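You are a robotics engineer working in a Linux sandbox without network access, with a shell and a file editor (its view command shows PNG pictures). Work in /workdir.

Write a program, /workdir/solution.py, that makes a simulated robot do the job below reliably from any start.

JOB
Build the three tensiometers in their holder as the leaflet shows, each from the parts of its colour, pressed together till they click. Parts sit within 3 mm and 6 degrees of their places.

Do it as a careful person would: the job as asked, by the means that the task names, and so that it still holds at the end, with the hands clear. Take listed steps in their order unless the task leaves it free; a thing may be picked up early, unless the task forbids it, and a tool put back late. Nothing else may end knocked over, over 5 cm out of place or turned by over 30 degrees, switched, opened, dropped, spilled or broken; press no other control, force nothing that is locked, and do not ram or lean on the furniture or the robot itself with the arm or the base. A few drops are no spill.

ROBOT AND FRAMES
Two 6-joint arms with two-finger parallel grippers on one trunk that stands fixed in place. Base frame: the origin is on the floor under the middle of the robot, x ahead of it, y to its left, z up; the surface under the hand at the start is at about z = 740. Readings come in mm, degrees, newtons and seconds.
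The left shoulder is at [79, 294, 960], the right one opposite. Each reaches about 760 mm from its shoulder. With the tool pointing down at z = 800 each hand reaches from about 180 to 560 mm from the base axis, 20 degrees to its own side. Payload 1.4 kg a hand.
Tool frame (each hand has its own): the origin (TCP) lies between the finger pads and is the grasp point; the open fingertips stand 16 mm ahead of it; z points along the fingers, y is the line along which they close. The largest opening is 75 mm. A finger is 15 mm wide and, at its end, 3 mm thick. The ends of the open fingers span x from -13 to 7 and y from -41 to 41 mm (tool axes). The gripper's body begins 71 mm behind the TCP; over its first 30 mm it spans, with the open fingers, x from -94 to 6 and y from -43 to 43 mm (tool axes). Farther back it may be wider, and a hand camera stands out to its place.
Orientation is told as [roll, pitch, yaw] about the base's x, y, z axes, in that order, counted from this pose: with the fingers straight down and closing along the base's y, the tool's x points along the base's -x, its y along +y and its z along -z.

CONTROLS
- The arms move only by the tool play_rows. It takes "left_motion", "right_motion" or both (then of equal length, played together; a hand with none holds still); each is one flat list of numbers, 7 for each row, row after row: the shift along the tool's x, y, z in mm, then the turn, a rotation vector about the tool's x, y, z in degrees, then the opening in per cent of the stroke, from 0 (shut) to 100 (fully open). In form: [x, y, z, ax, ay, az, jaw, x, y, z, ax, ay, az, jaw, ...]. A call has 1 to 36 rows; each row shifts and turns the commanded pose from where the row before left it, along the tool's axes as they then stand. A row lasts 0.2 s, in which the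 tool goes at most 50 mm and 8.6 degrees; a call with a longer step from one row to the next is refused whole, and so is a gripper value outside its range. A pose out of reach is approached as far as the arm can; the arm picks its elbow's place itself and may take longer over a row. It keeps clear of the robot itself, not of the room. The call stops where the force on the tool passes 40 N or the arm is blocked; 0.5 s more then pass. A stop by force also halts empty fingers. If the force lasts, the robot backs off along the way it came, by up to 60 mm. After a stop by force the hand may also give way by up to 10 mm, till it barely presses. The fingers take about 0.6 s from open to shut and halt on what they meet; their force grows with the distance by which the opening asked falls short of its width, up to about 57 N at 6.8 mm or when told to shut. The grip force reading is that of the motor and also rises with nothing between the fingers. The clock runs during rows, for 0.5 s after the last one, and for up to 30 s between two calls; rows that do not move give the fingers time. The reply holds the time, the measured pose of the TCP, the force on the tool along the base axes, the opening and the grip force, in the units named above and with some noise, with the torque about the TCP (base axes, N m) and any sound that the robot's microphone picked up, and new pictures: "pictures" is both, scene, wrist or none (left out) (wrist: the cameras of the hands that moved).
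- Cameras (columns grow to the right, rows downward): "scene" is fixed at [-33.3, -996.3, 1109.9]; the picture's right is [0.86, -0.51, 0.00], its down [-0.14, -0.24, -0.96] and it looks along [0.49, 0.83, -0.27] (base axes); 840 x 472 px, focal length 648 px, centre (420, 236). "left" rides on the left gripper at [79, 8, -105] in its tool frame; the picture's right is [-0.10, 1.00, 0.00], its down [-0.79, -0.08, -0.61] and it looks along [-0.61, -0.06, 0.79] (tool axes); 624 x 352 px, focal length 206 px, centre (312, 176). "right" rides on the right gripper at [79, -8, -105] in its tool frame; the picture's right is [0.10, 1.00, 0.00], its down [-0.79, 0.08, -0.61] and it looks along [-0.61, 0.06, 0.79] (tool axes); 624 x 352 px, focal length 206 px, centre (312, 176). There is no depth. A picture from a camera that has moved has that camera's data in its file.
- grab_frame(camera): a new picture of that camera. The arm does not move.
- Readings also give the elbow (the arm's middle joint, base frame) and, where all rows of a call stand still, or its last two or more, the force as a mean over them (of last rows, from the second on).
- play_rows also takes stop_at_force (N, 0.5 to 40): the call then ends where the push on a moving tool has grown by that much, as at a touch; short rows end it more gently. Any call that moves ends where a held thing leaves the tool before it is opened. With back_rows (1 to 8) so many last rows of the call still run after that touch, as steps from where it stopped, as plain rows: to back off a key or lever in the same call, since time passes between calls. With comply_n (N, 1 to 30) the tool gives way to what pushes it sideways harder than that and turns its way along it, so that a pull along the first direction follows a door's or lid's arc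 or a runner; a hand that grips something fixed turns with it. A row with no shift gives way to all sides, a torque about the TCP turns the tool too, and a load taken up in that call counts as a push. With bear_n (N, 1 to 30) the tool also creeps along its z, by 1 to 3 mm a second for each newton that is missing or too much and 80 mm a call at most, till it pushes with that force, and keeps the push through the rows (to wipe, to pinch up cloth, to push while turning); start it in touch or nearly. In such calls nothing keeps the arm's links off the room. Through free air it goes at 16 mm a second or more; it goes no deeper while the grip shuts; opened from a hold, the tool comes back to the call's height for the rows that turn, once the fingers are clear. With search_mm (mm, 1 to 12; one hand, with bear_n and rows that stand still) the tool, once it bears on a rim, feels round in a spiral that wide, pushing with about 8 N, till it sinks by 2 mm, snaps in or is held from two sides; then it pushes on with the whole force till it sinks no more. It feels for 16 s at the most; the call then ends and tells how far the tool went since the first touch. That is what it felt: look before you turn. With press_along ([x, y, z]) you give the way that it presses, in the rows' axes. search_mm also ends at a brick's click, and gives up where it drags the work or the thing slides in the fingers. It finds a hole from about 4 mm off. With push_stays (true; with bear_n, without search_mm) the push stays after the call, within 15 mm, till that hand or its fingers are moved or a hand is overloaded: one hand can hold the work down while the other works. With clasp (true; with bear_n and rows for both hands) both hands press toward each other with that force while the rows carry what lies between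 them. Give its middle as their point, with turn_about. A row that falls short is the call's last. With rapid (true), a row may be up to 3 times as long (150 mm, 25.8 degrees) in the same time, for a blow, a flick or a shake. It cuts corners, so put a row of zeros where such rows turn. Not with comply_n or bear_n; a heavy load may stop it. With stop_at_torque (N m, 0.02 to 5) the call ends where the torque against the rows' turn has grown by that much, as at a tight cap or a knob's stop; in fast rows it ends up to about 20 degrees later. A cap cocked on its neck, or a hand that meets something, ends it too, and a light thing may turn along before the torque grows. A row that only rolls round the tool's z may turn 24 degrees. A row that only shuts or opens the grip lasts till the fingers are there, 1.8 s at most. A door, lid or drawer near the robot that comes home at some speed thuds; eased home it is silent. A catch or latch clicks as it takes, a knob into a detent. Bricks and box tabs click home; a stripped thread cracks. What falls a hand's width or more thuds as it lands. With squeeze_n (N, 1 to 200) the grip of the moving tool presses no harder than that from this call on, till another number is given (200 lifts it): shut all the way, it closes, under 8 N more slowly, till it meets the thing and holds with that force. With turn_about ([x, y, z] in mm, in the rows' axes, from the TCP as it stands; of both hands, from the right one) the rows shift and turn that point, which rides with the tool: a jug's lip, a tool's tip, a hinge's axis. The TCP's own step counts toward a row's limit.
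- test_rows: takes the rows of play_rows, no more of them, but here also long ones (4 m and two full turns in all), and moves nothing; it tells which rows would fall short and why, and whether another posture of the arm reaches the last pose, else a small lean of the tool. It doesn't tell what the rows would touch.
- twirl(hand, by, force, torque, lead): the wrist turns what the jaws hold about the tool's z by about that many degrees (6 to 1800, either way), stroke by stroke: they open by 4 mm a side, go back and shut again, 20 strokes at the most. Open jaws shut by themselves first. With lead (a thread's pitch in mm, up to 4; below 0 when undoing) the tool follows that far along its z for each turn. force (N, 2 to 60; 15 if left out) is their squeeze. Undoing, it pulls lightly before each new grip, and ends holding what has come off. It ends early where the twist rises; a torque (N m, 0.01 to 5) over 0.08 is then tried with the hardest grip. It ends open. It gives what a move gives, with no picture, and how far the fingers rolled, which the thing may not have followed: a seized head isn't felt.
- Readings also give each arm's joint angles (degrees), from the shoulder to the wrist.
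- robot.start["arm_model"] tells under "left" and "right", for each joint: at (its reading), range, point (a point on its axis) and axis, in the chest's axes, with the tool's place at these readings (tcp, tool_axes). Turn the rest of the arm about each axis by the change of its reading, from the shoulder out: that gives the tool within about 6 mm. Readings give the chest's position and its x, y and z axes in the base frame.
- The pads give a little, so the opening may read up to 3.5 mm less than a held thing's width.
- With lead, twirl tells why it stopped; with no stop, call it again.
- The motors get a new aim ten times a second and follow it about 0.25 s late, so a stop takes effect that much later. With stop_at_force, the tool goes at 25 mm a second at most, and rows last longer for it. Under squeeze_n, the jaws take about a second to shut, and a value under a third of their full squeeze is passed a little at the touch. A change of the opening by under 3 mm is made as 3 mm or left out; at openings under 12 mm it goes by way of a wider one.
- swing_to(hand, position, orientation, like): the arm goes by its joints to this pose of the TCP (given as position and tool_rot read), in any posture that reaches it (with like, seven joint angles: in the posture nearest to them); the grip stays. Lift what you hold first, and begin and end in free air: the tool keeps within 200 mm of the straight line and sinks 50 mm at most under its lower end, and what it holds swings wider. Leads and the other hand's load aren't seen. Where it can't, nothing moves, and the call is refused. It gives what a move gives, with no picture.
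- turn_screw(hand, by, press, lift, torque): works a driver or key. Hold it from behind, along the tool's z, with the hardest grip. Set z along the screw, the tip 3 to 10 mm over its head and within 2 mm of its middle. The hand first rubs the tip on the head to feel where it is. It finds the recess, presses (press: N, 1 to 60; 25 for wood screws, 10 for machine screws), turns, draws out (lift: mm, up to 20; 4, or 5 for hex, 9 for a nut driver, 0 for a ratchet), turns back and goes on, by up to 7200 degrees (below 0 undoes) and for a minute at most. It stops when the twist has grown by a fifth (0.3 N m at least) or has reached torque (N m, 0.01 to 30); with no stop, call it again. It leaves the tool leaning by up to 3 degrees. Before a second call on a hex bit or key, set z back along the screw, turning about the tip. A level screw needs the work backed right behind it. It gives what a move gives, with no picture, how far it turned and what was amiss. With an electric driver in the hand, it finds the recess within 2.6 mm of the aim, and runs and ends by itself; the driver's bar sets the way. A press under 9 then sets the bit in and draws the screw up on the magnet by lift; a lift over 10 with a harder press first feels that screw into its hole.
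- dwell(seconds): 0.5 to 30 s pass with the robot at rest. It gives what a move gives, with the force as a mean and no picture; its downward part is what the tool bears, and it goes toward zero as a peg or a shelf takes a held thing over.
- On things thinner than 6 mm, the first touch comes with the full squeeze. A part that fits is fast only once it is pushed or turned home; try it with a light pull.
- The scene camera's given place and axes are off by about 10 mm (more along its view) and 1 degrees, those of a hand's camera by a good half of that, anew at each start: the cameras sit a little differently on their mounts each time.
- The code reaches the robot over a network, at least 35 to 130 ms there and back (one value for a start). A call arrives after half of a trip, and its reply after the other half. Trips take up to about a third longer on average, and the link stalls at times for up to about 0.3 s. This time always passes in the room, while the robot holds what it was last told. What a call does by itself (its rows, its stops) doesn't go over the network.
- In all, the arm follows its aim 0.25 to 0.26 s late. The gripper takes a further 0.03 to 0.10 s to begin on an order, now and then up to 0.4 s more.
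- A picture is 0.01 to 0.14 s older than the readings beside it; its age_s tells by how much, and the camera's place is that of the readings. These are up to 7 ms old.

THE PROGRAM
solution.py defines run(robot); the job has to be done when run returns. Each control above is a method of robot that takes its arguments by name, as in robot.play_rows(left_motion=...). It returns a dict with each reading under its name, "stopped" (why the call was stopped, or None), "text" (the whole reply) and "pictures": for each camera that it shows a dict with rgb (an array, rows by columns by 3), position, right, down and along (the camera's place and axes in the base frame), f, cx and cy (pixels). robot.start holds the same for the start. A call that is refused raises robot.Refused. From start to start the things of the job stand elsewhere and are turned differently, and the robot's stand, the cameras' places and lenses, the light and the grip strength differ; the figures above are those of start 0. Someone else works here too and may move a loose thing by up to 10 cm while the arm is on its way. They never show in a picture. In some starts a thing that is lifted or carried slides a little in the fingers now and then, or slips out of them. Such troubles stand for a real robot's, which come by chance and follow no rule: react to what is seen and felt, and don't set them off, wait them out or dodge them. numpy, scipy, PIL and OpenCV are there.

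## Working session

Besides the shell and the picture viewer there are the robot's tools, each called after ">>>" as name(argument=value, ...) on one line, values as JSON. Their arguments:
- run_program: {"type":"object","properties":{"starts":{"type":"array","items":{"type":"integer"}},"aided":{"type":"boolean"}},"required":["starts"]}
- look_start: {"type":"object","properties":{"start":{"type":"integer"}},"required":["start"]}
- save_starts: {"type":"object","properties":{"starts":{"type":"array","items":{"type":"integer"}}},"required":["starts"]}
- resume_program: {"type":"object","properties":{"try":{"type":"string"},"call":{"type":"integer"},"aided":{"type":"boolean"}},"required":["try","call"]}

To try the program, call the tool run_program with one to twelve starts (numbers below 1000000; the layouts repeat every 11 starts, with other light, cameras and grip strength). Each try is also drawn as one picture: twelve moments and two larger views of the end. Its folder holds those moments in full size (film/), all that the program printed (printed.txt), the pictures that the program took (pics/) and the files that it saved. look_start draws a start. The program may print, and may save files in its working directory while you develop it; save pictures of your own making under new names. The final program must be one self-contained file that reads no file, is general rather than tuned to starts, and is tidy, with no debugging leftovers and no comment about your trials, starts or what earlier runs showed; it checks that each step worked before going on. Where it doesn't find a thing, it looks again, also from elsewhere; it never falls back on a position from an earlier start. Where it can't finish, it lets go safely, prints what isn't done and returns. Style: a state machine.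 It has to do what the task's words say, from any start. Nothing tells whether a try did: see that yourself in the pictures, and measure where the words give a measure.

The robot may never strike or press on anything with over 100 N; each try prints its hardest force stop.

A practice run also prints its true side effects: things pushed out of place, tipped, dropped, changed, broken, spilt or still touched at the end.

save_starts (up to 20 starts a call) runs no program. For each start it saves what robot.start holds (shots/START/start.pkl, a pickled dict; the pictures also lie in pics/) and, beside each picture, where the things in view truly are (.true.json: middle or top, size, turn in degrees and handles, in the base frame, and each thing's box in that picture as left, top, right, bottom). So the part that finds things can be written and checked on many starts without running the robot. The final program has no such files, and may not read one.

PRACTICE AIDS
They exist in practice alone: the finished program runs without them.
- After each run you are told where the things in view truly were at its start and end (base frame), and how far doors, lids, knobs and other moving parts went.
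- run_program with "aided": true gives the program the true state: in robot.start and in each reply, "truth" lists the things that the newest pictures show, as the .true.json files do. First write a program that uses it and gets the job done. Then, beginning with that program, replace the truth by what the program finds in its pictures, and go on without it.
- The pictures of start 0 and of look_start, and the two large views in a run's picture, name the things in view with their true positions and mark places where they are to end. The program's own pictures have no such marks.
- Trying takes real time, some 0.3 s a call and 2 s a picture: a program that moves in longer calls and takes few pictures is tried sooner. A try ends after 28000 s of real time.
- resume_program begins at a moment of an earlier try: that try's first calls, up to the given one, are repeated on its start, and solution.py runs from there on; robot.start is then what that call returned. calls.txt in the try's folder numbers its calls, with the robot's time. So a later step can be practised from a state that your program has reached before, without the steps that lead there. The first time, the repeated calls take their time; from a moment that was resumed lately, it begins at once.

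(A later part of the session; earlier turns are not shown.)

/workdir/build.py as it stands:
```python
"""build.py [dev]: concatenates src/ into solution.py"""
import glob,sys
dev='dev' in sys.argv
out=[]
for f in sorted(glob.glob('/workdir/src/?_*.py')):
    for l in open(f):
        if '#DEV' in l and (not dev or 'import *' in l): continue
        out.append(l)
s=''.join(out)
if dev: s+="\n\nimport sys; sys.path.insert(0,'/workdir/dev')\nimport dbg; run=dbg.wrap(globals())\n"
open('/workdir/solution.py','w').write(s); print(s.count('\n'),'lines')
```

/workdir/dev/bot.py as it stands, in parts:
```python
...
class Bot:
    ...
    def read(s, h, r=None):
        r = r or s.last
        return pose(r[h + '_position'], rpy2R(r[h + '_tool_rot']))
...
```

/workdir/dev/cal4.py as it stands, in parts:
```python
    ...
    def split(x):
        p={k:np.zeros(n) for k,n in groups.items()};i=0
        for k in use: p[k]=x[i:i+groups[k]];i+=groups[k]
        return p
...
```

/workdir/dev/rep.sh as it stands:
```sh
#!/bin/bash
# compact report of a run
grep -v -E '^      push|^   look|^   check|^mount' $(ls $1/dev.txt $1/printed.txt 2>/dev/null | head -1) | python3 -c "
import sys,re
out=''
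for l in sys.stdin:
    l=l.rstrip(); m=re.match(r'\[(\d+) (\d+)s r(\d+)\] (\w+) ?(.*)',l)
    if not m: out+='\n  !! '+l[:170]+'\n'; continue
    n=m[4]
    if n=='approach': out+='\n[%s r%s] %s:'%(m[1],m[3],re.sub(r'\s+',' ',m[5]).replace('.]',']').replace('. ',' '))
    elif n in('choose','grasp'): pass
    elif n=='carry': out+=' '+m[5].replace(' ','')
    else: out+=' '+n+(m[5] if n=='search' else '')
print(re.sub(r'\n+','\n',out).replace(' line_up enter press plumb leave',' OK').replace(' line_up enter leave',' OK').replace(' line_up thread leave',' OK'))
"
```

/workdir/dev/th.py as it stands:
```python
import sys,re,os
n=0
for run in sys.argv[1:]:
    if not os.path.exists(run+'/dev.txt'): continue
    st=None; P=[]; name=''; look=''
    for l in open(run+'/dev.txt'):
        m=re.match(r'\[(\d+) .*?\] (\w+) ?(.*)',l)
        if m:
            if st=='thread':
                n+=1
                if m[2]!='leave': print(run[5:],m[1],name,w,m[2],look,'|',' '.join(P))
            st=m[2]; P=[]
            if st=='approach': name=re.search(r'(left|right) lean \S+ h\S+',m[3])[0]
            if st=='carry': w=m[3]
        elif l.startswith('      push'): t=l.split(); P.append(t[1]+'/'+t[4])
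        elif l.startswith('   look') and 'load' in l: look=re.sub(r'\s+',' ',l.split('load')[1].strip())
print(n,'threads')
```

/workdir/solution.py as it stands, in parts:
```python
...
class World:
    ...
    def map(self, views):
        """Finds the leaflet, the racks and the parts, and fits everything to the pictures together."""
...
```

>>> run_program(starts=[105,106,107,108,109,110,111,112,113,114,115])

```text
start 105: the program ran to its end; ended at 1413 s after 721 calls; force stops 0; side effects: none; picture: runs/054_start105/film.png
truly, at the start (base frame, mm): ceramic cup middle [393.0, 241.0, 778.0], turned 160.0 degrees; drip collar middle [436.0, -363.0, 746.0], turned 142.0 degrees; ceramic cup middle [429.0, -120.0, 752.0], turned 109.0 degrees; drip collar middle [374.0, 51.0, 746.0], turned -5.0 degrees; ceramic cup middle [361.0, 161.0, 778.0], turned -146.0 degrees; drip collar middle [361.0, -143.0, 746.0], turned 152.0 degrees; shaft middle [422.0, -72.0, 751.0], turned -47.0 degrees; sight tube middle [450.0, -559.0, 765.0], turned 2.0 degrees; vacuum gauge middle [470.0, -265.0, 757.0], turned 134.0 degrees; shaft middle [623.0, 62.0, 807.0], turned -106.0 degrees; sight tube middle [493.0, -707.0, 753.0], turned 34.0 degrees; vacuum gauge middle [654.0, -329.0, 757.0], turned 130.0 degrees; shaft middle [646.0, 141.0, 827.0], turned -106.0 degrees; sight tube middle [423.0, -499.0, 759.0], turned -169.0 degrees; vacuum gauge middle [649.0, -184.0, 757.0], turned -114.0 degrees; cup rack middle [580.0, 74.0, 757.0], turned -106.0 degrees
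truly, at the end (base frame, mm): ceramic cup middle [566.0, -115.0, 790.0], turned 129.0 degrees; drip collar middle [564.0, -211.0, 842.0], turned -164.0 degrees; ceramic cup middle [565.0, -210.0, 790.0], turned 108.0 degrees; drip collar middle [566.0, -116.0, 842.0], turned -35.0 degrees; ceramic cup middle [565.0, -305.0, 790.0], turned 146.0 degrees; drip collar middle [564.0, -305.0, 842.0], turned 123.0 degrees; shaft middle [566.0, -115.0, 853.0], turned 137.0 degrees; sight tube middle [566.0, -115.0, 906.0], turned -151.0 degrees; vacuum gauge middle [566.0, -115.0, 942.0], turned -48.0 degrees; shaft middle [565.0, -210.0, 873.0], turned -131.0 degrees; sight tube middle [565.0, -210.0, 946.0], turned 173.0 degrees; vacuum gauge middle [565.0, -210.0, 982.0], turned 139.0 degrees; shaft middle [565.0, -305.0, 893.0], turned -125.0 degrees; sight tube middle [565.0, -305.0, 986.0], turned 162.0 degrees; vacuum gauge middle [565.0, -305.0, 1022.0], turned 152.0 degrees; peg board middle [503.0, -535.0, 750.0], turned -90.0 degrees
setback: stopped in row 6 (left hand): the held thing left the tool; the commanded pose is now the measured on
setback: stopped in row 6 (right hand): the held thing left the tool; the commanded pose is now the measured o
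   HEARD thud
setback: stopped in row 7 (right hand): the held thing left the tool; the commanded pose is now the measured o
END real 1590 calls 721

start 106: the program ran to its end; ended at 1448 s after 762 calls; force stops 0; side effects: none; picture: runs/054_start106/film.png
truly, at the start (base frame, mm): ceramic cup middle [480.0, 313.0, 790.0], turned 64.0 degrees; drip collar middle [330.0, -48.0, 746.0], turned 106.0 degrees; ceramic cup middle [287.0, 114.0, 778.0], turned -51.0 degrees; drip collar middle [425.0, -58.0, 746.0], turned 167.0 degrees; ceramic cup middle [493.0, 457.0, 752.0], turned 174.0 degrees; drip collar middle [591.0, 17.0, 746.0], turned -68.0 degrees; shaft middle [598.0, 91.0, 751.0], turned -95.0 degrees; sight tube middle [564.0, -247.0, 753.0], turned -107.0 degrees; vacuum gauge middle [311.0, -423.0, 757.0], turned -126.0 degrees; shaft middle [519.0, 276.0, 807.0], turned -101.0 degrees; sight tube middle [351.0, -117.0, 753.0], turned 117.0 degrees; vacuum gauge middle [450.0, -239.0, 760.0], turned 176.0 degrees; shaft middle [534.0, 357.0, 827.0], turned -101.0 degrees; sight tube middle [516.0, -385.0, 765.0], turned -52.0 degrees; vacuum gauge middle [339.0, -321.0, 757.0], turned -95.0 degrees; peg board middle [460.0, -375.0, 750.0], turned -90.0 degrees
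truly, at the end (base frame, mm): ceramic cup middle [515.0, 35.0, 790.0], turned 32.0 degrees; drip collar middle [515.0, -155.0, 842.0], turned 55.0 degrees; ceramic cup middle [515.0, -60.0, 790.0], turned -81.0 degrees; drip collar middle [515.0, -60.0, 842.0], turned 157.0 degrees; ceramic cup middle [515.0, -155.0, 790.0], turned 48.0 degrees; drip collar middle [515.0, 35.0, 842.0], turned -88.0 degrees; shaft middle [515.0, 35.0, 853.0], turned 87.0 degrees; sight tube middle [515.0, 35.0, 906.0], turned -139.0 degrees; vacuum gauge middle [515.0, 36.0, 942.0], turned -25.0 degrees; shaft middle [515.0, -60.0, 873.0], turned -141.0 degrees; sight tube middle [515.0, -60.0, 946.0], turned -21.0 degrees; vacuum gauge middle [515.0, -60.0, 982.0], turned 109.0 degrees; shaft middle [515.0, -155.0, 893.0], turned -151.0 degrees; sight tube middle [515.0, -155.0, 986.0], turned 107.0 degrees; vacuum gauge middle [515.0, -155.0, 1022.0], turned -45.0 degrees; cup rack middle [475.0, 285.0, 757.0], turned -101.0 degrees
END real 1642 calls 762

start 107: the program ran to its end; ended at 1147 s after 612 calls; force stops 0; side effects: none; picture: runs/054_start107/film.png
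truly, at the start (base frame, mm): ceramic cup middle [386.0, 68.0, 778.0], turned 76.0 degrees; drip collar middle [342.0, 133.0, 746.0], turned 35.0 degrees; ceramic cup middle [588.0, 37.0, 778.0], turned 5.0 degrees; drip collar middle [598.0, -57.0, 746.0], turned 48.0 degrees; ceramic cup middle [462.0, 333.0, 778.0], turned 172.0 degrees; drip collar middle [640.0, -379.0, 746.0], turned 79.0 degrees; shaft middle [525.0, 389.0, 751.0], turned 34.0 degrees; sight tube middle [263.0, -445.0, 753.0], turned -165.0 degrees; vacuum gauge middle [592.0, -295.0, 757.0], turned -84.0 degrees; shaft middle [633.0, 278.0, 807.0], turned -62.0 degrees; sight tube middle [339.0, -506.0, 753.0], turned 168.0 degrees; vacuum gauge middle [450.0, -418.0, 769.0], turned -168.0 degrees; shaft middle [595.0, 350.0, 827.0], turned -62.0 degrees; sight tube middle [343.0, -556.0, 753.0], turned -96.0 degrees; vacuum gauge middle [394.0, -106.0, 757.0], turned -87.0 degrees; peg board middle [460.0, -425.0, 750.0], turned -90.0 degrees
truly, at the end (base frame, mm): ceramic cup middle [514.0, -15.0, 790.0], turned 56.0 degrees; drip collar middle [515.0, -16.0, 842.0], turned 5.0 degrees; ceramic cup middle [515.0, -110.0, 790.0], turned -3.0 degrees; drip collar middle [514.0, -205.0, 842.0], turned 47.0 degrees; ceramic cup middle [515.0, -205.0, 790.0], turned 99.0 degrees; drip collar middle [515.0, -110.0, 842.0], turned 111.0 degrees; shaft middle [514.0, -15.0, 853.0], turned 149.0 degrees; sight tube middle [514.0, -15.0, 906.0], turned -15.0 degrees; vacuum gauge middle [514.0, -15.0, 942.0], turned -53.0 degrees; shaft middle [515.0, -110.0, 873.0], turned -100.0 degrees; sight tube middle [515.0, -110.0, 946.0], turned -40.0 degrees; vacuum gauge middle [515.0, -110.0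, 982.0], turned -127.0 degrees; shaft middle [515.0, -205.0, 893.0], turned -115.0 degrees; sight tube middle [515.0, -205.0, 986.0], turned -171.0 degrees; vacuum gauge middle [515.0, -205.0, 1022.0], turned -107.0 degrees; peg board middle [460.0, -425.0, 750.0], turned -90.0 degrees
END real 1334 calls 612

start 108: the program ran to its end; ended at 1095 s after 579 calls; force stops 0; side effects: none; picture: runs/054_start108/film.png
truly, at the start (base frame, mm): ceramic cup middle [580.0, 71.0, 778.0], turned -75.0 degrees; drip collar middle [302.0, -256.0, 746.0], turned -1.0 degrees; ceramic cup middle [278.0, 44.0, 778.0], turned 129.0 degrees; drip collar middle [293.0, -353.0, 746.0], turned -115.0 degrees; ceramic cup middle [570.0, 212.0, 778.0], turned -163.0 degrees; drip collar middle [315.0, -40.0, 746.0], turned -49.0 degrees; shaft middle [282.0, -173.0, 751.0], turned 122.0 degrees; sight tube middle [427.0, -239.0, 753.0], turned -2.0 degrees; vacuum gauge middle [348.0, -562.0, 757.0], turned 103.0 degrees; shaft middle [453.0, 143.0, 807.0], turned -106.0 degrees; sight tube middle [381.0, -211.0, 753.0], turned -110.0 degrees; vacuum gauge middle [519.0, -629.0, 757.0], turned -170.0 degrees; shaft middle [476.0, 221.0, 827.0], turned -106.0 degrees; sight tube middle [340.0, -424.0, 753.0], turned -28.0 degrees; vacuum gauge middle [433.0, -309.0, 757.0], turned 65.0 degrees; cup rack middle [410.0, 155.0, 757.0], turned -106.0 degrees
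truly, at the end (base frame, mm): ceramic cup middle [515.0, -65.0, 790.0], turned -103.0 degrees; drip collar middle [514.0, -161.0, 842.0], turned 8.0 degrees; ceramic cup middle [514.0, -160.0, 790.0], turned 140.0 degrees; drip collar middle [514.0, -255.0, 842.0], turned -55.0 degrees; ceramic cup middle [515.0, -255.0, 790.0], turned 144.0 degrees; drip collar middle [515.0, -65.0, 842.0], turned -70.0 degrees; shaft middle [515.0, -65.0, 853.0], turned 149.0 degrees; sight tube middle [515.0, -65.0, 906.0], turned -161.0 degrees; vacuum gauge middle [515.0, -65.0, 942.0], turned 173.0 degrees; shaft middle [514.0, -160.0, 873.0], turned -135.0 degrees; sight tube middle [514.0, -160.0, 946.0], turned 177.0 degrees; vacuum gauge middle [514.0, -160.0, 982.0], turned -109.0 degrees; shaft middle [515.0, -255.0, 893.0], turned -158.0 degrees; sight tube middle [514.0, -255.0, 986.0], turned 53.0 degrees; vacuum gauge middle [514.0, -255.0, 1022.0], turned 34.0 degrees; cup rack middle [410.0, 155.0, 757.0], turned -106.0 degrees
END real 1308 calls 579

start 109: the program ran to its end; ended at 1335 s after 714 calls; force stops 0; side effects: none; picture: runs/054_start109/film.png
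truly, at the start (base frame, mm): ceramic cup middle [671.0, 76.0, 778.0], turned 80.0 degrees; drip collar middle [410.0, -185.0, 746.0], turned -134.0 degrees; ceramic cup middle [549.0, -218.0, 752.0], turned 6.0 degrees; drip collar middle [531.0, -160.0, 746.0], turned -90.0 degrees; ceramic cup middle [555.0, 318.0, 778.0], turned 45.0 degrees; drip collar middle [459.0, 12.0, 746.0], turned 11.0 degrees; shaft middle [418.0, 338.0, 751.0], turned -178.0 degrees; sight tube middle [683.0, -485.0, 753.0], turned 145.0 degrees; vacuum gauge middle [389.0, -215.0, 757.0], turned 160.0 degrees; shaft middle [525.0, 195.0, 807.0], turned -102.0 degrees; sight tube middle [680.0, -357.0, 753.0], turned 90.0 degrees; vacuum gauge middle [457.0, -487.0, 757.0], turned 64.0 degrees; shaft middle [542.0, 275.0, 827.0], turned -102.0 degrees; sight tube middle [465.0, -259.0, 753.0], turned 134.0 degrees; vacuum gauge middle [411.0, -366.0, 757.0], turned -4.0 degrees; cup rack middle [481.0, 204.0, 757.0], turned -102.0 degrees
truly, at the end (base frame, mm): ceramic cup middle [615.0, -15.0, 790.0], turned 82.0 degrees; drip collar middle [615.0, -205.0, 842.0], turned -175.0 degrees; ceramic cup middle [615.0, -110.0, 790.0], turned 116.0 degrees; drip collar middle [615.0, -110.0, 842.0], turned -77.0 degrees; ceramic cup middle [615.0, -205.0, 790.0], turned 36.0 degrees; drip collar middle [615.0, -15.0, 842.0], turned 3.0 degrees; shaft middle [615.0, -15.0, 853.0], turned -79.0 degrees; sight tube middle [615.0, -15.0, 906.0], turned -75.0 degrees; vacuum gauge middle [615.0, -15.0, 942.0], turned -120.0 degrees; shaft middle [615.0, -110.0, 873.0], turned -126.0 degrees; sight tube middle [615.0, -110.0, 946.0], turned -116.0 degrees; vacuum gauge middle [615.0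, -110.0, 982.0], turned 84.0 degrees; shaft middle [615.0, -205.0, 893.0], turned -141.0 degrees; sight tube middle [615.0, -205.0, 986.0], turned -180.0 degrees; vacuum gauge middle [615.0, -205.0, 1022.0], turned 17.0 degrees; cup rack middle [481.0, 204.0, 757.0], turned -102.0 degrees
setback: stopped in row 6 (left hand): the held thing left the tool; the commanded pose is now the measured on
END real 1499 calls 714

start 110: the program ran to its end; ended at 992 s after 507 calls; force stops 0; side effects: none; picture: runs/054_start110/film.png
truly, at the start (base frame, mm): ceramic cup middle [363.0, 219.0, 778.0], turned -122.0 degrees; drip collar middle [601.0, 85.0, 746.0], turned -52.0 degrees; ceramic cup middle [307.0, -184.0, 778.0], turned 151.0 degrees; drip collar middle [587.0, -34.0, 746.0], turned 60.0 degrees; ceramic cup middle [432.0, 0.0, 778.0], turned -153.0 degrees; drip collar middle [599.0, -125.0, 746.0], turned -23.0 degrees; shaft middle [395.0, 75.0, 751.0], turned 113.0 degrees; sight tube middle [509.0, -596.0, 753.0], turned -67.0 degrees; vacuum gauge middle [613.0, -453.0, 769.0], turned 40.0 degrees; shaft middle [505.0, 205.0, 807.0], turned -90.0 degrees; sight tube middle [423.0, -154.0, 753.0], turned 43.0 degrees; vacuum gauge middle [341.0, -510.0, 757.0], turned 70.0 degrees; shaft middle [505.0, 287.0, 827.0], turned -90.0 degrees; sight tube middle [334.0, -304.0, 753.0], turned -86.0 degrees; vacuum gauge middle [413.0, -230.0, 757.0], turned -9.0 degrees; cup rack middle [460.0, 205.0, 757.0], turned -90.0 degrees
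truly, at the end (base frame, mm): ceramic cup middle [515.0, -15.0, 790.0], turned -152.0 degrees; drip collar middle [515.0, -110.0, 842.0], turned -103.0 degrees; ceramic cup middle [515.0, -110.0, 790.0], turned 179.0 degrees; drip collar middle [514.0, -15.0, 842.0], turned 86.0 degrees; ceramic cup middle [515.0, -205.0, 790.0], turned 177.0 degrees; drip collar middle [514.0, -205.0, 842.0], turned -24.0 degrees; shaft middle [515.0, -15.0, 853.0], turned -139.0 degrees; sight tube middle [515.0, -15.0, 906.0], turned 147.0 degrees; vacuum gauge middle [515.0, -15.0, 942.0], turned 60.0 degrees; shaft middle [515.0, -110.0, 873.0], turned -120.0 degrees; sight tube middle [515.0, -110.0, 946.0], turned -170.0 degrees; vacuum gauge middle [515.0, -110.0, 982.0], turned 130.0 degrees; shaft middle [515.0, -205.0, 893.0], turned -130.0 degrees; sight tube middle [515.0, -205.0, 986.0], turned -170.0 degrees; vacuum gauge middle [515.0, -205.0, 1022.0], turned -9.0 degrees; cup rack middle [460.0, 205.0, 757.0], turned -90.0 degrees
END real 1175 calls 507

start 111: the program ran to its end; ended at 982 s after 534 calls; force stops 0; side effects: none; picture: runs/054_start111/film.png
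truly, at the start (base frame, mm): ceramic cup middle [487.0, 44.0, 778.0], turned 62.0 degrees; drip collar middle [301.0, 23.0, 746.0], turned 11.0 degrees; ceramic cup middle [550.0, 353.0, 778.0], turned -140.0 degrees; drip collar middle [578.0, -290.0, 746.0], turned -93.0 degrees; ceramic cup middle [335.0, 32.0, 778.0], turned 125.0 degrees; drip collar middle [393.0, -143.0, 746.0], turned -31.0 degrees; shaft middle [444.0, -136.0, 751.0], turned -173.0 degrees; sight tube middle [575.0, -485.0, 753.0], turned 102.0 degrees; vacuum gauge middle [357.0, -571.0, 757.0], turned -76.0 degrees; shaft middle [535.0, 193.0, 807.0], turned -97.0 degrees; sight tube middle [410.0, -246.0, 753.0], turned 31.0 degrees; vacuum gauge middle [569.0, -197.0, 757.0], turned 155.0 degrees; shaft middle [545.0, 274.0, 827.0], turned -97.0 degrees; sight tube middle [358.0, -365.0, 753.0], turned -112.0 degrees; vacuum gauge middle [283.0, -340.0, 757.0], turned -113.0 degrees; cup rack middle [491.0, 198.0, 757.0], turned -97.0 degrees
truly, at the end (base frame, mm): ceramic cup middle [514.0, -15.0, 790.0], turned 84.0 degrees; drip collar middle [514.0, -15.0, 842.0], turned -28.0 degrees; ceramic cup middle [515.0, -110.0, 790.0], turned 170.0 degrees; drip collar middle [515.0, -110.0, 842.0], turned -73.0 degrees; ceramic cup middle [514.0, -205.0, 790.0], turned 85.0 degrees; drip collar middle [514.0, -204.0, 842.0], turned -41.0 degrees; shaft middle [514.0, -15.0, 853.0], turned -99.0 degrees; sight tube middle [514.0, -15.0, 906.0], turned -150.0 degrees; vacuum gauge middle [514.0, -15.0, 942.0], turned -5.0 degrees; shaft middle [515.0, -110.0, 873.0], turned -127.0 degrees; sight tube middle [515.0, -110.0, 946.0], turned -153.0 degrees; vacuum gauge middle [515.0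, -110.0, 982.0], turned 175.0 degrees; shaft middle [514.0, -205.0, 893.0], turned -138.0 degrees; sight tube middle [514.0, -205.0, 986.0], turned -169.0 degrees; vacuum gauge middle [514.0, -205.0, 1022.0], turned -153.0 degrees; peg board middle [460.0, -425.0, 750.0], turned -90.0 degrees
END real 1183 calls 534

start 112: the program ran to its end; ended at 1194 s after 628 calls; force stops 0; side effects: none; picture: runs/054_start112/film.png
truly, at the start (base frame, mm): ceramic cup middle [345.0, -113.0, 752.0], turned -173.0 degrees; drip collar middle [362.0, -171.0, 746.0], turned -73.0 degrees; ceramic cup middle [375.0, -308.0, 752.0], turned -50.0 degrees; drip collar middle [371.0, 48.0, 746.0], turned 51.0 degrees; ceramic cup middle [375.0, -71.0, 778.0], turned 78.0 degrees; drip collar middle [390.0, -398.0, 746.0], turned 135.0 degrees; shaft middle [490.0, -197.0, 751.0], turned -131.0 degrees; sight tube middle [683.0, -318.0, 753.0], turned 175.0 degrees; vacuum gauge middle [440.0, -284.0, 757.0], turned -142.0 degrees; shaft middle [591.0, 81.0, 807.0], turned -115.0 degrees; sight tube middle [636.0, -245.0, 753.0], turned 30.0 degrees; vacuum gauge middle [496.0, -586.0, 769.0], turned -31.0 degrees; shaft middle [625.0, 156.0, 827.0], turned -115.0 degrees; sight tube middle [427.0, -401.0, 753.0], turned -172.0 degrees; vacuum gauge middle [512.0, -362.0, 760.0], turned -33.0 degrees; cup rack middle [550.0, 100.0, 757.0], turned -115.0 degrees
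truly, at the end (base frame, mm): ceramic cup middle [565.0, -115.0, 790.0], turned 33.0 degrees; drip collar middle [566.0, -305.0, 842.0], turned -111.0 degrees; ceramic cup middle [565.0, -210.0, 790.0], turned 95.0 degrees; drip collar middle [564.0, -210.0, 842.0], turned 12.0 degrees; ceramic cup middle [565.0, -305.0, 790.0], turned 34.0 degrees; drip collar middle [565.0, -116.0, 842.0], turned 165.0 degrees; shaft middle [565.0, -115.0, 853.0], turned 158.0 degrees; sight tube middle [565.0, -115.0, 906.0], turned -168.0 degrees; vacuum gauge middle [565.0, -115.0, 942.0], turned 162.0 degrees; shaft middle [565.0, -210.0, 873.0], turned -134.0 degrees; sight tube middle [565.0, -210.0, 946.0], turned 151.0 degrees; vacuum gauge middle [565.0, -210.0, 982.0], turned 20.0 degrees; shaft middle [565.0, -305.0, 893.0], turned -164.0 degrees; sight tube middle [565.0, -305.0, 986.0], turned -168.0 degrees; vacuum gauge middle [565.0, -305.0, 1022.0], turned 103.0 degrees; peg board middle [518.0, -566.0, 750.0], turned -96.0 degrees
END real 1473 calls 628

start 113: the program ran to its end; ended at 1032 s after 538 calls; force stops 0; side effects: none; picture: runs/054_start113/film.png
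truly, at the start (base frame, mm): ceramic cup middle [345.0, 353.0, 778.0], turned 119.0 degrees; drip collar middle [324.0, 111.0, 746.0], turned -93.0 degrees; ceramic cup middle [484.0, 236.0, 790.0], turned 36.0 degrees; drip collar middle [364.0, -73.0, 746.0], turned -48.0 degrees; ceramic cup middle [473.0, -153.0, 790.0], turned -166.0 degrees; drip collar middle [410.0, -274.0, 746.0], turned 68.0 degrees; shaft middle [423.0, -23.0, 751.0], turned 155.0 degrees; sight tube middle [314.0, -366.0, 753.0], turned -142.0 degrees; vacuum gauge middle [352.0, -170.0, 757.0], turned 142.0 degrees; shaft middle [536.0, 251.0, 807.0], turned -87.0 degrees; sight tube middle [302.0, -442.0, 753.0], turned -150.0 degrees; vacuum gauge middle [572.0, -344.0, 757.0], turned -161.0 degrees; shaft middle [531.0, 333.0, 827.0], turned -87.0 degrees; sight tube middle [593.0, -193.0, 753.0], turned 101.0 degrees; vacuum gauge middle [437.0, -406.0, 769.0], turned 143.0 degrees; cup rack middle [491.0, 249.0, 757.0], turned -87.0 degrees
truly, at the end (base frame, mm): ceramic cup middle [515.0, -15.0, 790.0], turned 80.0 degrees; drip collar middle [514.0, -110.0, 842.0], turned -134.0 degrees; ceramic cup middle [515.0, -110.0, 790.0], turned 7.0 degrees; drip collar middle [515.0, -15.0, 842.0], turned -58.0 degrees; ceramic cup middle [515.0, -205.0, 790.0], turned -177.0 degrees; drip collar middle [515.0, -205.0, 842.0], turned 76.0 degrees; shaft middle [515.0, -15.0, 853.0], turned 148.0 degrees; sight tube middle [515.0, -15.0, 906.0], turned -149.0 degrees; vacuum gauge middle [515.0, -15.0, 942.0], turned 152.0 degrees; shaft middle [515.0, -110.0, 873.0], turned -125.0 degrees; sight tube middle [515.0, -110.0, 946.0], turned -160.0 degrees; vacuum gauge middle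 [515.0, -110.0, 982.0], turned -141.0 degrees; shaft middle [515.0, -205.0, 893.0], turned -138.0 degrees; sight tube middle [515.0, -205.0, 986.0], turned -174.0 degrees; vacuum gauge middle [515.0, -205.0, 1022.0], turned 173.0 degrees; cup rack middle [491.0, 249.0, 757.0], turned -87.0 degrees
END real 1197 calls 538

start 114: the program ran to its end; ended at 1120 s after 577 calls; force stops 0; side effects: none; picture: runs/054_start114/film.png
truly, at the start (base frame, mm): ceramic cup middle [308.0, 229.0, 778.0], turned 3.0 degrees; drip collar middle [403.0, -103.0, 746.0], turned -21.0 degrees; ceramic cup middle [498.0, 54.0, 790.0], turned 87.0 degrees; drip collar middle [614.0, -101.0, 746.0], turned 172.0 degrees; ceramic cup middle [467.0, 349.0, 778.0], turned -99.0 degrees; drip collar middle [416.0, -37.0, 746.0], turned -7.0 degrees; shaft middle [367.0, 151.0, 751.0], turned 153.0 degrees; sight tube middle [564.0, -308.0, 753.0], turned 13.0 degrees; vacuum gauge middle [284.0, -221.0, 757.0], turned 45.0 degrees; shaft middle [499.0, 170.0, 807.0], turned -81.0 degrees; sight tube middle [564.0, -473.0, 753.0], turned -60.0 degrees; vacuum gauge middle [373.0, -430.0, 769.0], turned -179.0 degrees; shaft middle [486.0, 251.0, 827.0], turned -81.0 degrees; sight tube middle [491.0, -459.0, 753.0], turned 85.0 degrees; vacuum gauge middle [365.0, -260.0, 757.0], turned 6.0 degrees; peg board middle [390.0, -450.0, 750.0], turned -107.0 degrees
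truly, at the end (base frame, mm): ceramic cup middle [515.0, -14.0, 790.0], turned -28.0 degrees; drip collar middle [514.0, -109.0, 842.0], turned -30.0 degrees; ceramic cup middle [515.0, -110.0, 790.0], turned 68.0 degrees; drip collar middle [515.0, -15.0, 842.0], turned -167.0 degrees; ceramic cup middle [515.0, -205.0, 790.0], turned -163.0 degrees; drip collar middle [515.0, -205.0, 842.0], turned -28.0 degrees; shaft middle [515.0, -14.0, 853.0], turned -159.0 degrees; sight tube middle [515.0, -14.0, 906.0], turned 160.0 degrees; vacuum gauge middle [515.0, -14.0, 942.0], turned 86.0 degrees; shaft middle [515.0, -110.0, 873.0], turned -100.0 degrees; sight tube middle [515.0, -110.0, 946.0], turned 131.0 degrees; vacuum gauge middle [515.0, -110.0, 982.0], turned -128.0 degrees; shaft middle [515.0, -205.0, 893.0], turned -113.0 degrees; sight tube middle [515.0, -205.0, 986.0], turned 170.0 degrees; vacuum gauge middle [515.0, -205.0, 1022.0], turned 17.0 degrees; peg board middle [390.0, -450.0, 750.0], turned -107.0 degrees
END real 1324 calls 577

start 115: the program ran to its end; ended at 1117 s after 598 calls; force stops 0; side effects: none; picture: runs/054_start115/film.png
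truly, at the start (base frame, mm): ceramic cup middle [565.0, 130.0, 778.0], turned -130.0 degrees; drip collar middle [312.0, -115.0, 746.0], turned 20.0 degrees; ceramic cup middle [473.0, 79.0, 778.0], turned 175.0 degrees; drip collar middle [389.0, -56.0, 746.0], turned -132.0 degrees; ceramic cup middle [351.0, 306.0, 778.0], turned -35.0 degrees; drip collar middle [407.0, 47.0, 746.0], turned 109.0 degrees; shaft middle [460.0, 372.0, 751.0], turned 48.0 degrees; sight tube middle [356.0, -563.0, 753.0], turned 46.0 degrees; vacuum gauge middle [343.0, -494.0, 757.0], turned 100.0 degrees; shaft middle [505.0, 205.0, 807.0], turned -90.0 degrees; sight tube middle [357.0, -79.0, 753.0], turned 4.0 degrees; vacuum gauge middle [413.0, -401.0, 769.0], turned 53.0 degrees; shaft middle [505.0, 287.0, 827.0], turned -90.0 degrees; sight tube middle [340.0, -325.0, 753.0], turned -152.0 degrees; vacuum gauge middle [573.0, -332.0, 757.0], turned -133.0 degrees; cup rack middle [460.0, 205.0, 757.0], turned -90.0 degrees
truly, at the end (base frame, mm): ceramic cup middle [515.0, -14.0, 790.0], turned -151.0 degrees; drip collar middle [514.0, -110.0, 842.0], turned 10.0 degrees; ceramic cup middle [515.0, -110.0, 790.0], turned 165.0 degrees; drip collar middle [514.0, -205.0, 842.0], turned -124.0 degrees; ceramic cup middle [515.0, -205.0, 790.0], turned -127.0 degrees; drip collar middle [515.0, -14.0, 842.0], turned 78.0 degrees; shaft middle [515.0, -14.0, 853.0], turned 160.0 degrees; sight tube middle [515.0, -14.0, 906.0], turned -151.0 degrees; vacuum gauge middle [515.0, -14.0, 942.0], turned 169.0 degrees; shaft middle [515.0, -110.0, 873.0], turned -121.0 degrees; sight tube middle [515.0, -110.0, 946.0], turned 15.0 degrees; vacuum gauge middle [515.0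, -110.0, 982.0], turned 93.0 degrees; shaft middle [515.0, -205.0, 893.0], turned -133.0 degrees; sight tube middle [515.0, -205.0, 986.0], turned 99.0 degrees; vacuum gauge middle [515.0, -205.0, 1022.0], turned -112.0 degrees; cup rack middle [460.0, 205.0, 757.0], turned -90.0 degrees
setback: the fingers did not meet the drip collar as expected
END real 1322 calls 598
```

```bash
cd /workdir; for r in runs/050_start93 runs/054_start115; do dev/rep.sh $r | grep -B1 -A2 "did not meet" | cut -c1-200; grep -B5 "did not meet" $r/dev.txt | cut -c1-150; done; python dev/th.py runs/054_*; python dev/hs.py runs/054_* | grep entries
```

```text
[289 r812] drip collar at [ 310 -114 746] t0 right lean 30 h12 cost 0.6 open 56 -> STACK:
  !! setback: the fingers did not meet the drip collar as expected
 recover search['drip collar']
[302 r835] drip collar at [ 311 -114 746] t0 right lean 30 h12 cost 0.9 open 49 -> STACK: w40.3 OK verify
[289 596s r812] choose 
[289 596s r812] approach drip collar at [ 310. -114.  746.] t0 right lean 30 h12 cost 0.6 open 56 -> STACK
   look 54 target [89 94] c [ 309.8 -114.3  745.8] t0.1
   look 55 target [67 85] c [ 309.9 -114.4  745.8] t0.1
[295 606s r820] grasp 
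setback: the fingers did not meet the drip collar as expected
[293 r726] drip collar at [386 -54 746] t0 right lean 30 h12 cost 0.6 open 56 -> STACK:
  !! setback: the fingers did not meet the drip collar as expected
 recover search['drip collar'] search_stack
[310 r751] drip collar at [386 -53 746] t0 right lean 30 h13 cost 1.2 open 56 -> STACK: w38.1 OK verify
[293 573s r726] choose 
[293 573s r726] approach drip collar at [386. -54. 746.] t0 right lean 30 h12 cost 0.6 open 56 -> STACK
   look 52 target [46 46] c [386.1 -54.  745.8] t0.1
   look 53 target [33 33] c [386.1 -54.  745.7] t0.0
[301 585s r736] grasp 
setback: the fingers did not meet the drip collar as expected
054_start105 377 right lean 30 h12 w 40.3 try_again 0.70 d [-0.8 0.2 -0.3 0. ] lean 30 | 69.9/73.4 59.9/66.9 98.0/93.9
34 threads
cup entries 34 failed 1 stuck h [25.7 25.7 25.7 25.7 25.7]
shaft entries 34 failed 1 stuck h [8.1 8.1 8.1 8.1 8.1]
tube entries 39 failed 6 stuck h [ 9.5 10.  10.6 11.4 11.9]
gauge entries 33 failed 0 stuck h 
```

```bash
cd /workdir; sed -n '293,298p' runs/050_start93/log.txt | cut -c1-130; sed -n '298,304p' runs/054_start115/log.txt | cut -c1-130; for r in runs/05[034]_*; do dev/rep.sh $r | grep "drip collar at" | grep -oE "lean \S+ h\S+|: w[0-9.]+" | tr '\n' ' ' | sed 's/lean/\nlean/g'; done | awk '$5!=""{k=$2" "$3; a[k]=a[k]" "substr($5,2)} END{for(k in a) print k":",a[k]}'; dev/rep.sh runs/054_start106 | cut -c1-170 | grep -v "OK verify$"
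```

```text
293 603.5 right 2 [308.1, -114.9, 782.2] [-1.3, -30.8, 39.3] w 54.5 g 0.0 F [-0.1, 0.5, 1.2]  
294 604.5 right 2 [308.0, -114.9, 782.2] [-1.3, -30.7, 39.3] w 54.5 g 0.1 F [-1.6, 0.5, 1.7]  
295 606.4 right 5 [308.3, -115.8, 759.5] [-1.3, -31.1, 39.1] w 54.5 g 0.1 F [-1.5, -1.3, 5.8]  
296 612.2 right 2 [307.9, -114.9, 759.5] [-1.1, -30.9, 39.1] w 49.6 g 3.4 F [-4.1, -3.5, 9.8]  
297 614.2 right 2 [306.7, -113.8, 760.0] [-0.7, -31.0, 38.9] w 55.5 g 0.0 F [-0.7, -0.3, 1.0]  
298 615.6 right 4 [306.7, -113.8, 760.0] [-0.7, -31.0, 38.9] w 55.5 g 0.1 F [0.0, -0.2, 2.0]  
298 582.6 right 5 [381.8, -54.5, 759.9] [-1.2, -30.8, 29.1] w 54.6 g 0.1 F [-5.1, -4.9, 9.2]  
299 583.5 right 2 [382.2, -54.8, 759.8] [-1.1, -30.6, 29.1] w 54.6 g 0.1 F [-4.2, -3.2, 10.1]  
300 584.5 right 2 [382.6, -55.0, 760.1] [-0.8, -30.6, 28.7] w 54.6 g 0.0 F [-4.8, -1.8, 7.9]  
301 585.4 right 2 [382.1, -53.8, 760.2] [-1.0, -30.8, 28.9] w 54.6 g 0.2 F [-3.4, -2.7, 7.3]  
302 586.4 right 2 [382.2, -53.8, 760.3] [-1.0, -30.8, 28.8] w 54.6 g 0.0 F [-1.2, 0.0, 5.0]  
303 589.1 right 2 [386.3, -51.4, 761.8] [-1.0, -31.9, 28.6] w 36.3 g 5.1 F [0.0, 0.4, -0.1]  
304 590.2 right 2 [385.7, -50.7, 761.6] [-1.0, -31.9, 28.7] w 55.5 g 0.1 F [1.1, 0.2, -0.7]  
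22 h12:  39.2 40.2
30 h13:  40.0 37.8 38.1
38 h12:  41.0 40.3 39.1 39.1 40.2 38.9
38 h13:  39.2 39.2 40.0 39.8 40.0 40.0 39.8 40.8 40.0 40.5 40.9 39.3 39.9 40.2 39.3 40.3 38.4 39.8 39.5 39.8 40.5 39.8 40.8 39.3 40.9 39.0 38.6 40.0 40.9 40.7 40.2 39.0 40.2 39.7
45 h13:  40.0 40.3 39.0 38.6 40.3 40.9 39.0
52 h12:  40.3 40.4 39.3
82 h9:  41.4
30 h12:  40.5 39.2 40.0 38.6 39.4 40.2 41.1 40.3 40.2 40.2 40.1 39.1 40.3 41.0 40.7 39.1 39.9 39.0 38.8 40.3 40.8 39.3 39.5 40.3 39.7 39.6 39.8 38.9 40.6 39.4 38.4 38.5 38.7 39.8 40.0 39.3 40.5 40.8 40.3 40.3 40.5 40.3 38.8 40.1 40.0 39.7 40.0 39.6 40.3 39.0 39.8 39.8 38.7 40.0 39.4 39.4
 survey
[32 r215] drip collar at [596 12 745] t0 left lean 38 h13 cost 1.6 open 56 -> [374 420 746] t0: w40.9 set_down
[51 r265] green cup at [488 309 790] t0 left lean 52 h50 cost 0.3 open 38 -> STACK: w23.0 OK verify search['orange gauge'] search_stack
[82 r331] orange cup at [292 112 778] t0 right lean 60 h50 cost 0.3 open 38 -> STACK: w23.0 OK verify search['orange gauge'] search_stack
[121 r411] blue cup at [501 453 752] t89 left lean 97 h52 cost 1.3 open 38 -> [374 90 753] t88: w22.6 set_down
[139 r444] blue cup at [373 92 752] t89 left lean 68 h58 cost 2.3 open 31 -> STACK: w23.0 line_up enter OK verify search['blue tube', 'orange gauge'] search_stack
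[186 r529] green shaft at [604 85 752] t93 left lean -53 h46 cost 3.0 open 27 -> [344 315 776] t0: w18.6 set_down
[205 r565] green shaft at [347 315 775] t0 left lean 30 h41 cost 1.0 open 34 -> STACK: w19.0 OK verify search['orange gauge'] search_stack
[248 r647] orange shaft at [526 272 807] t0 left lean 45 h81 cost 1.5 open 34 -> STACK: w18.6 OK verify search['orange gauge'] search_stack
[334 r803] blue shaft at [ 518 -160 894] t0 right lean 15 h72 cost 1.3 open 34 -> STACK:
[337 r812] blue shaft at [ 518 -159 893] t0 right lean 22 h120 cost 1.3 open 34 -> STACK: press plumb leave verify
[365 r841] drip collar at [374 420 746] t0 left lean 30 h12 cost 0.5 open 56 -> STACK: w40.5 OK verify search['orange gauge'] search_stack
[488 r1080] orange tube at [ 353 -119 753] t90 left lean 90 h8 cost 4.5 open 33 -> STACK: w25.3 line_up enter OK verify search['orange gauge'] search_stack
[539 r1180] blue tube at [ 517 -390 764] t90 right lean -83 h8 cost 2.6 open 40 -> [389 90 754] t90: w24.5 set_down search['blue tube'] search_stack
[562 r1233] blue tube at [394 96 753] t90 left lean 97 h8 cost 3.1 open 40 -> STACK: w24.7 line_up enter OK verify search['orange gauge'] search_stack
[612 r1332] blue tube at [ 517 -159 987] t0 right lean 30 h36 cost 2.1 open 40 -> STACK: press plumb leave verify
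[705 r1525] orange gauge at [519 -63 984] t1 right lean 38 h22 cost 2.4 open 62 -> STACK: press plumb leave verify
[726 r1574] blue gauge at [ 340 -324 758] t0 right lean 38 h22 cost 1.5 open 62 -> STACK: w46.9 OK verify finish
  !! END real 1642 calls 762
```

```bash
cd /workdir; rm -rf /tmp/src_054; cp -r src /tmp/src_054; python build.py; cp solution.py /tmp/final_055.py
grep -n -i -E "DEV|dbg|open\(|pickle|/tmp|/workdir|trace|start [0-9]|truth|TODO\b" solution.py | grep -v "self.todo\|todo" | head; grep -n "print(" solution.py; grep -n "#" solution.py | grep -v -- "-----" | head; python -m pyflakes solution.py 2>&1 | head; python - <<'E'
import ast,collections,re
s=open('/workdir/solution.py').read(); t=ast.parse(s)
names=collections.Counter(re.findall(r'[A-Za-z_]\w*',s))
defs=[n.name for n in ast.walk(t) if isinstance(n,(ast.FunctionDef,ast.ClassDef))]+[x.id for n in t.body if isinstance(n,ast.Assign) for tg in n.targets for x in ast.walk(tg) if isinstance(x,ast.Name)]
print('unused:',[d for d in defs if names[d]<2 and not d.startswith('__')]); print('longest line',max(map(len,s.split('\n'))))
E
sed -n 1,30p solution.py
```

```text
2486 lines
855:    """A pose covariance from standard deviations along and about the axes of a frame."""
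2020:                print("setback:", trouble)
2024:            print(f"not done: the {COLOURS[colour]} tensiometer's {kind}")
2026:            print(f"pressed, but not heard to click: the {COLOURS[colour]} tensiometer's {kind}")
2105:        print("the holder was not found")
python3.13: No module named pyflakes
unused: []
longest line 135
"""Builds three tensiometers in their holder, in the order of the leaflet.

The hand cameras first calibrate both arms against the holder and map the bench. Each part is
then picked (with a regrasp on the bench where its pose asks for one), measured in the fingers,
lined up with its seat by eye, pressed home and checked. Units are mm, degrees and newtons.
"""
import itertools
from collections import Counter, namedtuple

import cv2
import numpy as np
from scipy.ndimage import minimum_filter1d
from scipy.sparse.csgraph import dijkstra
from scipy.spatial.transform import Rotation

TABLE = 740.0
UP = np.array([0.0, 0.0, 1.0])
DOWN = np.diag([-1.0, 1.0, -1.0])
SIDE = {"left": 1.0, "right": -1.0}


# ---------------------------------------------------------------- geometry

def norm(v):
    return np.linalg.norm(v, axis=-1)


def unit(v):
    v = np.asarray(v, float)
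    return v / (norm(v)[..., None] + 1e-12)
```

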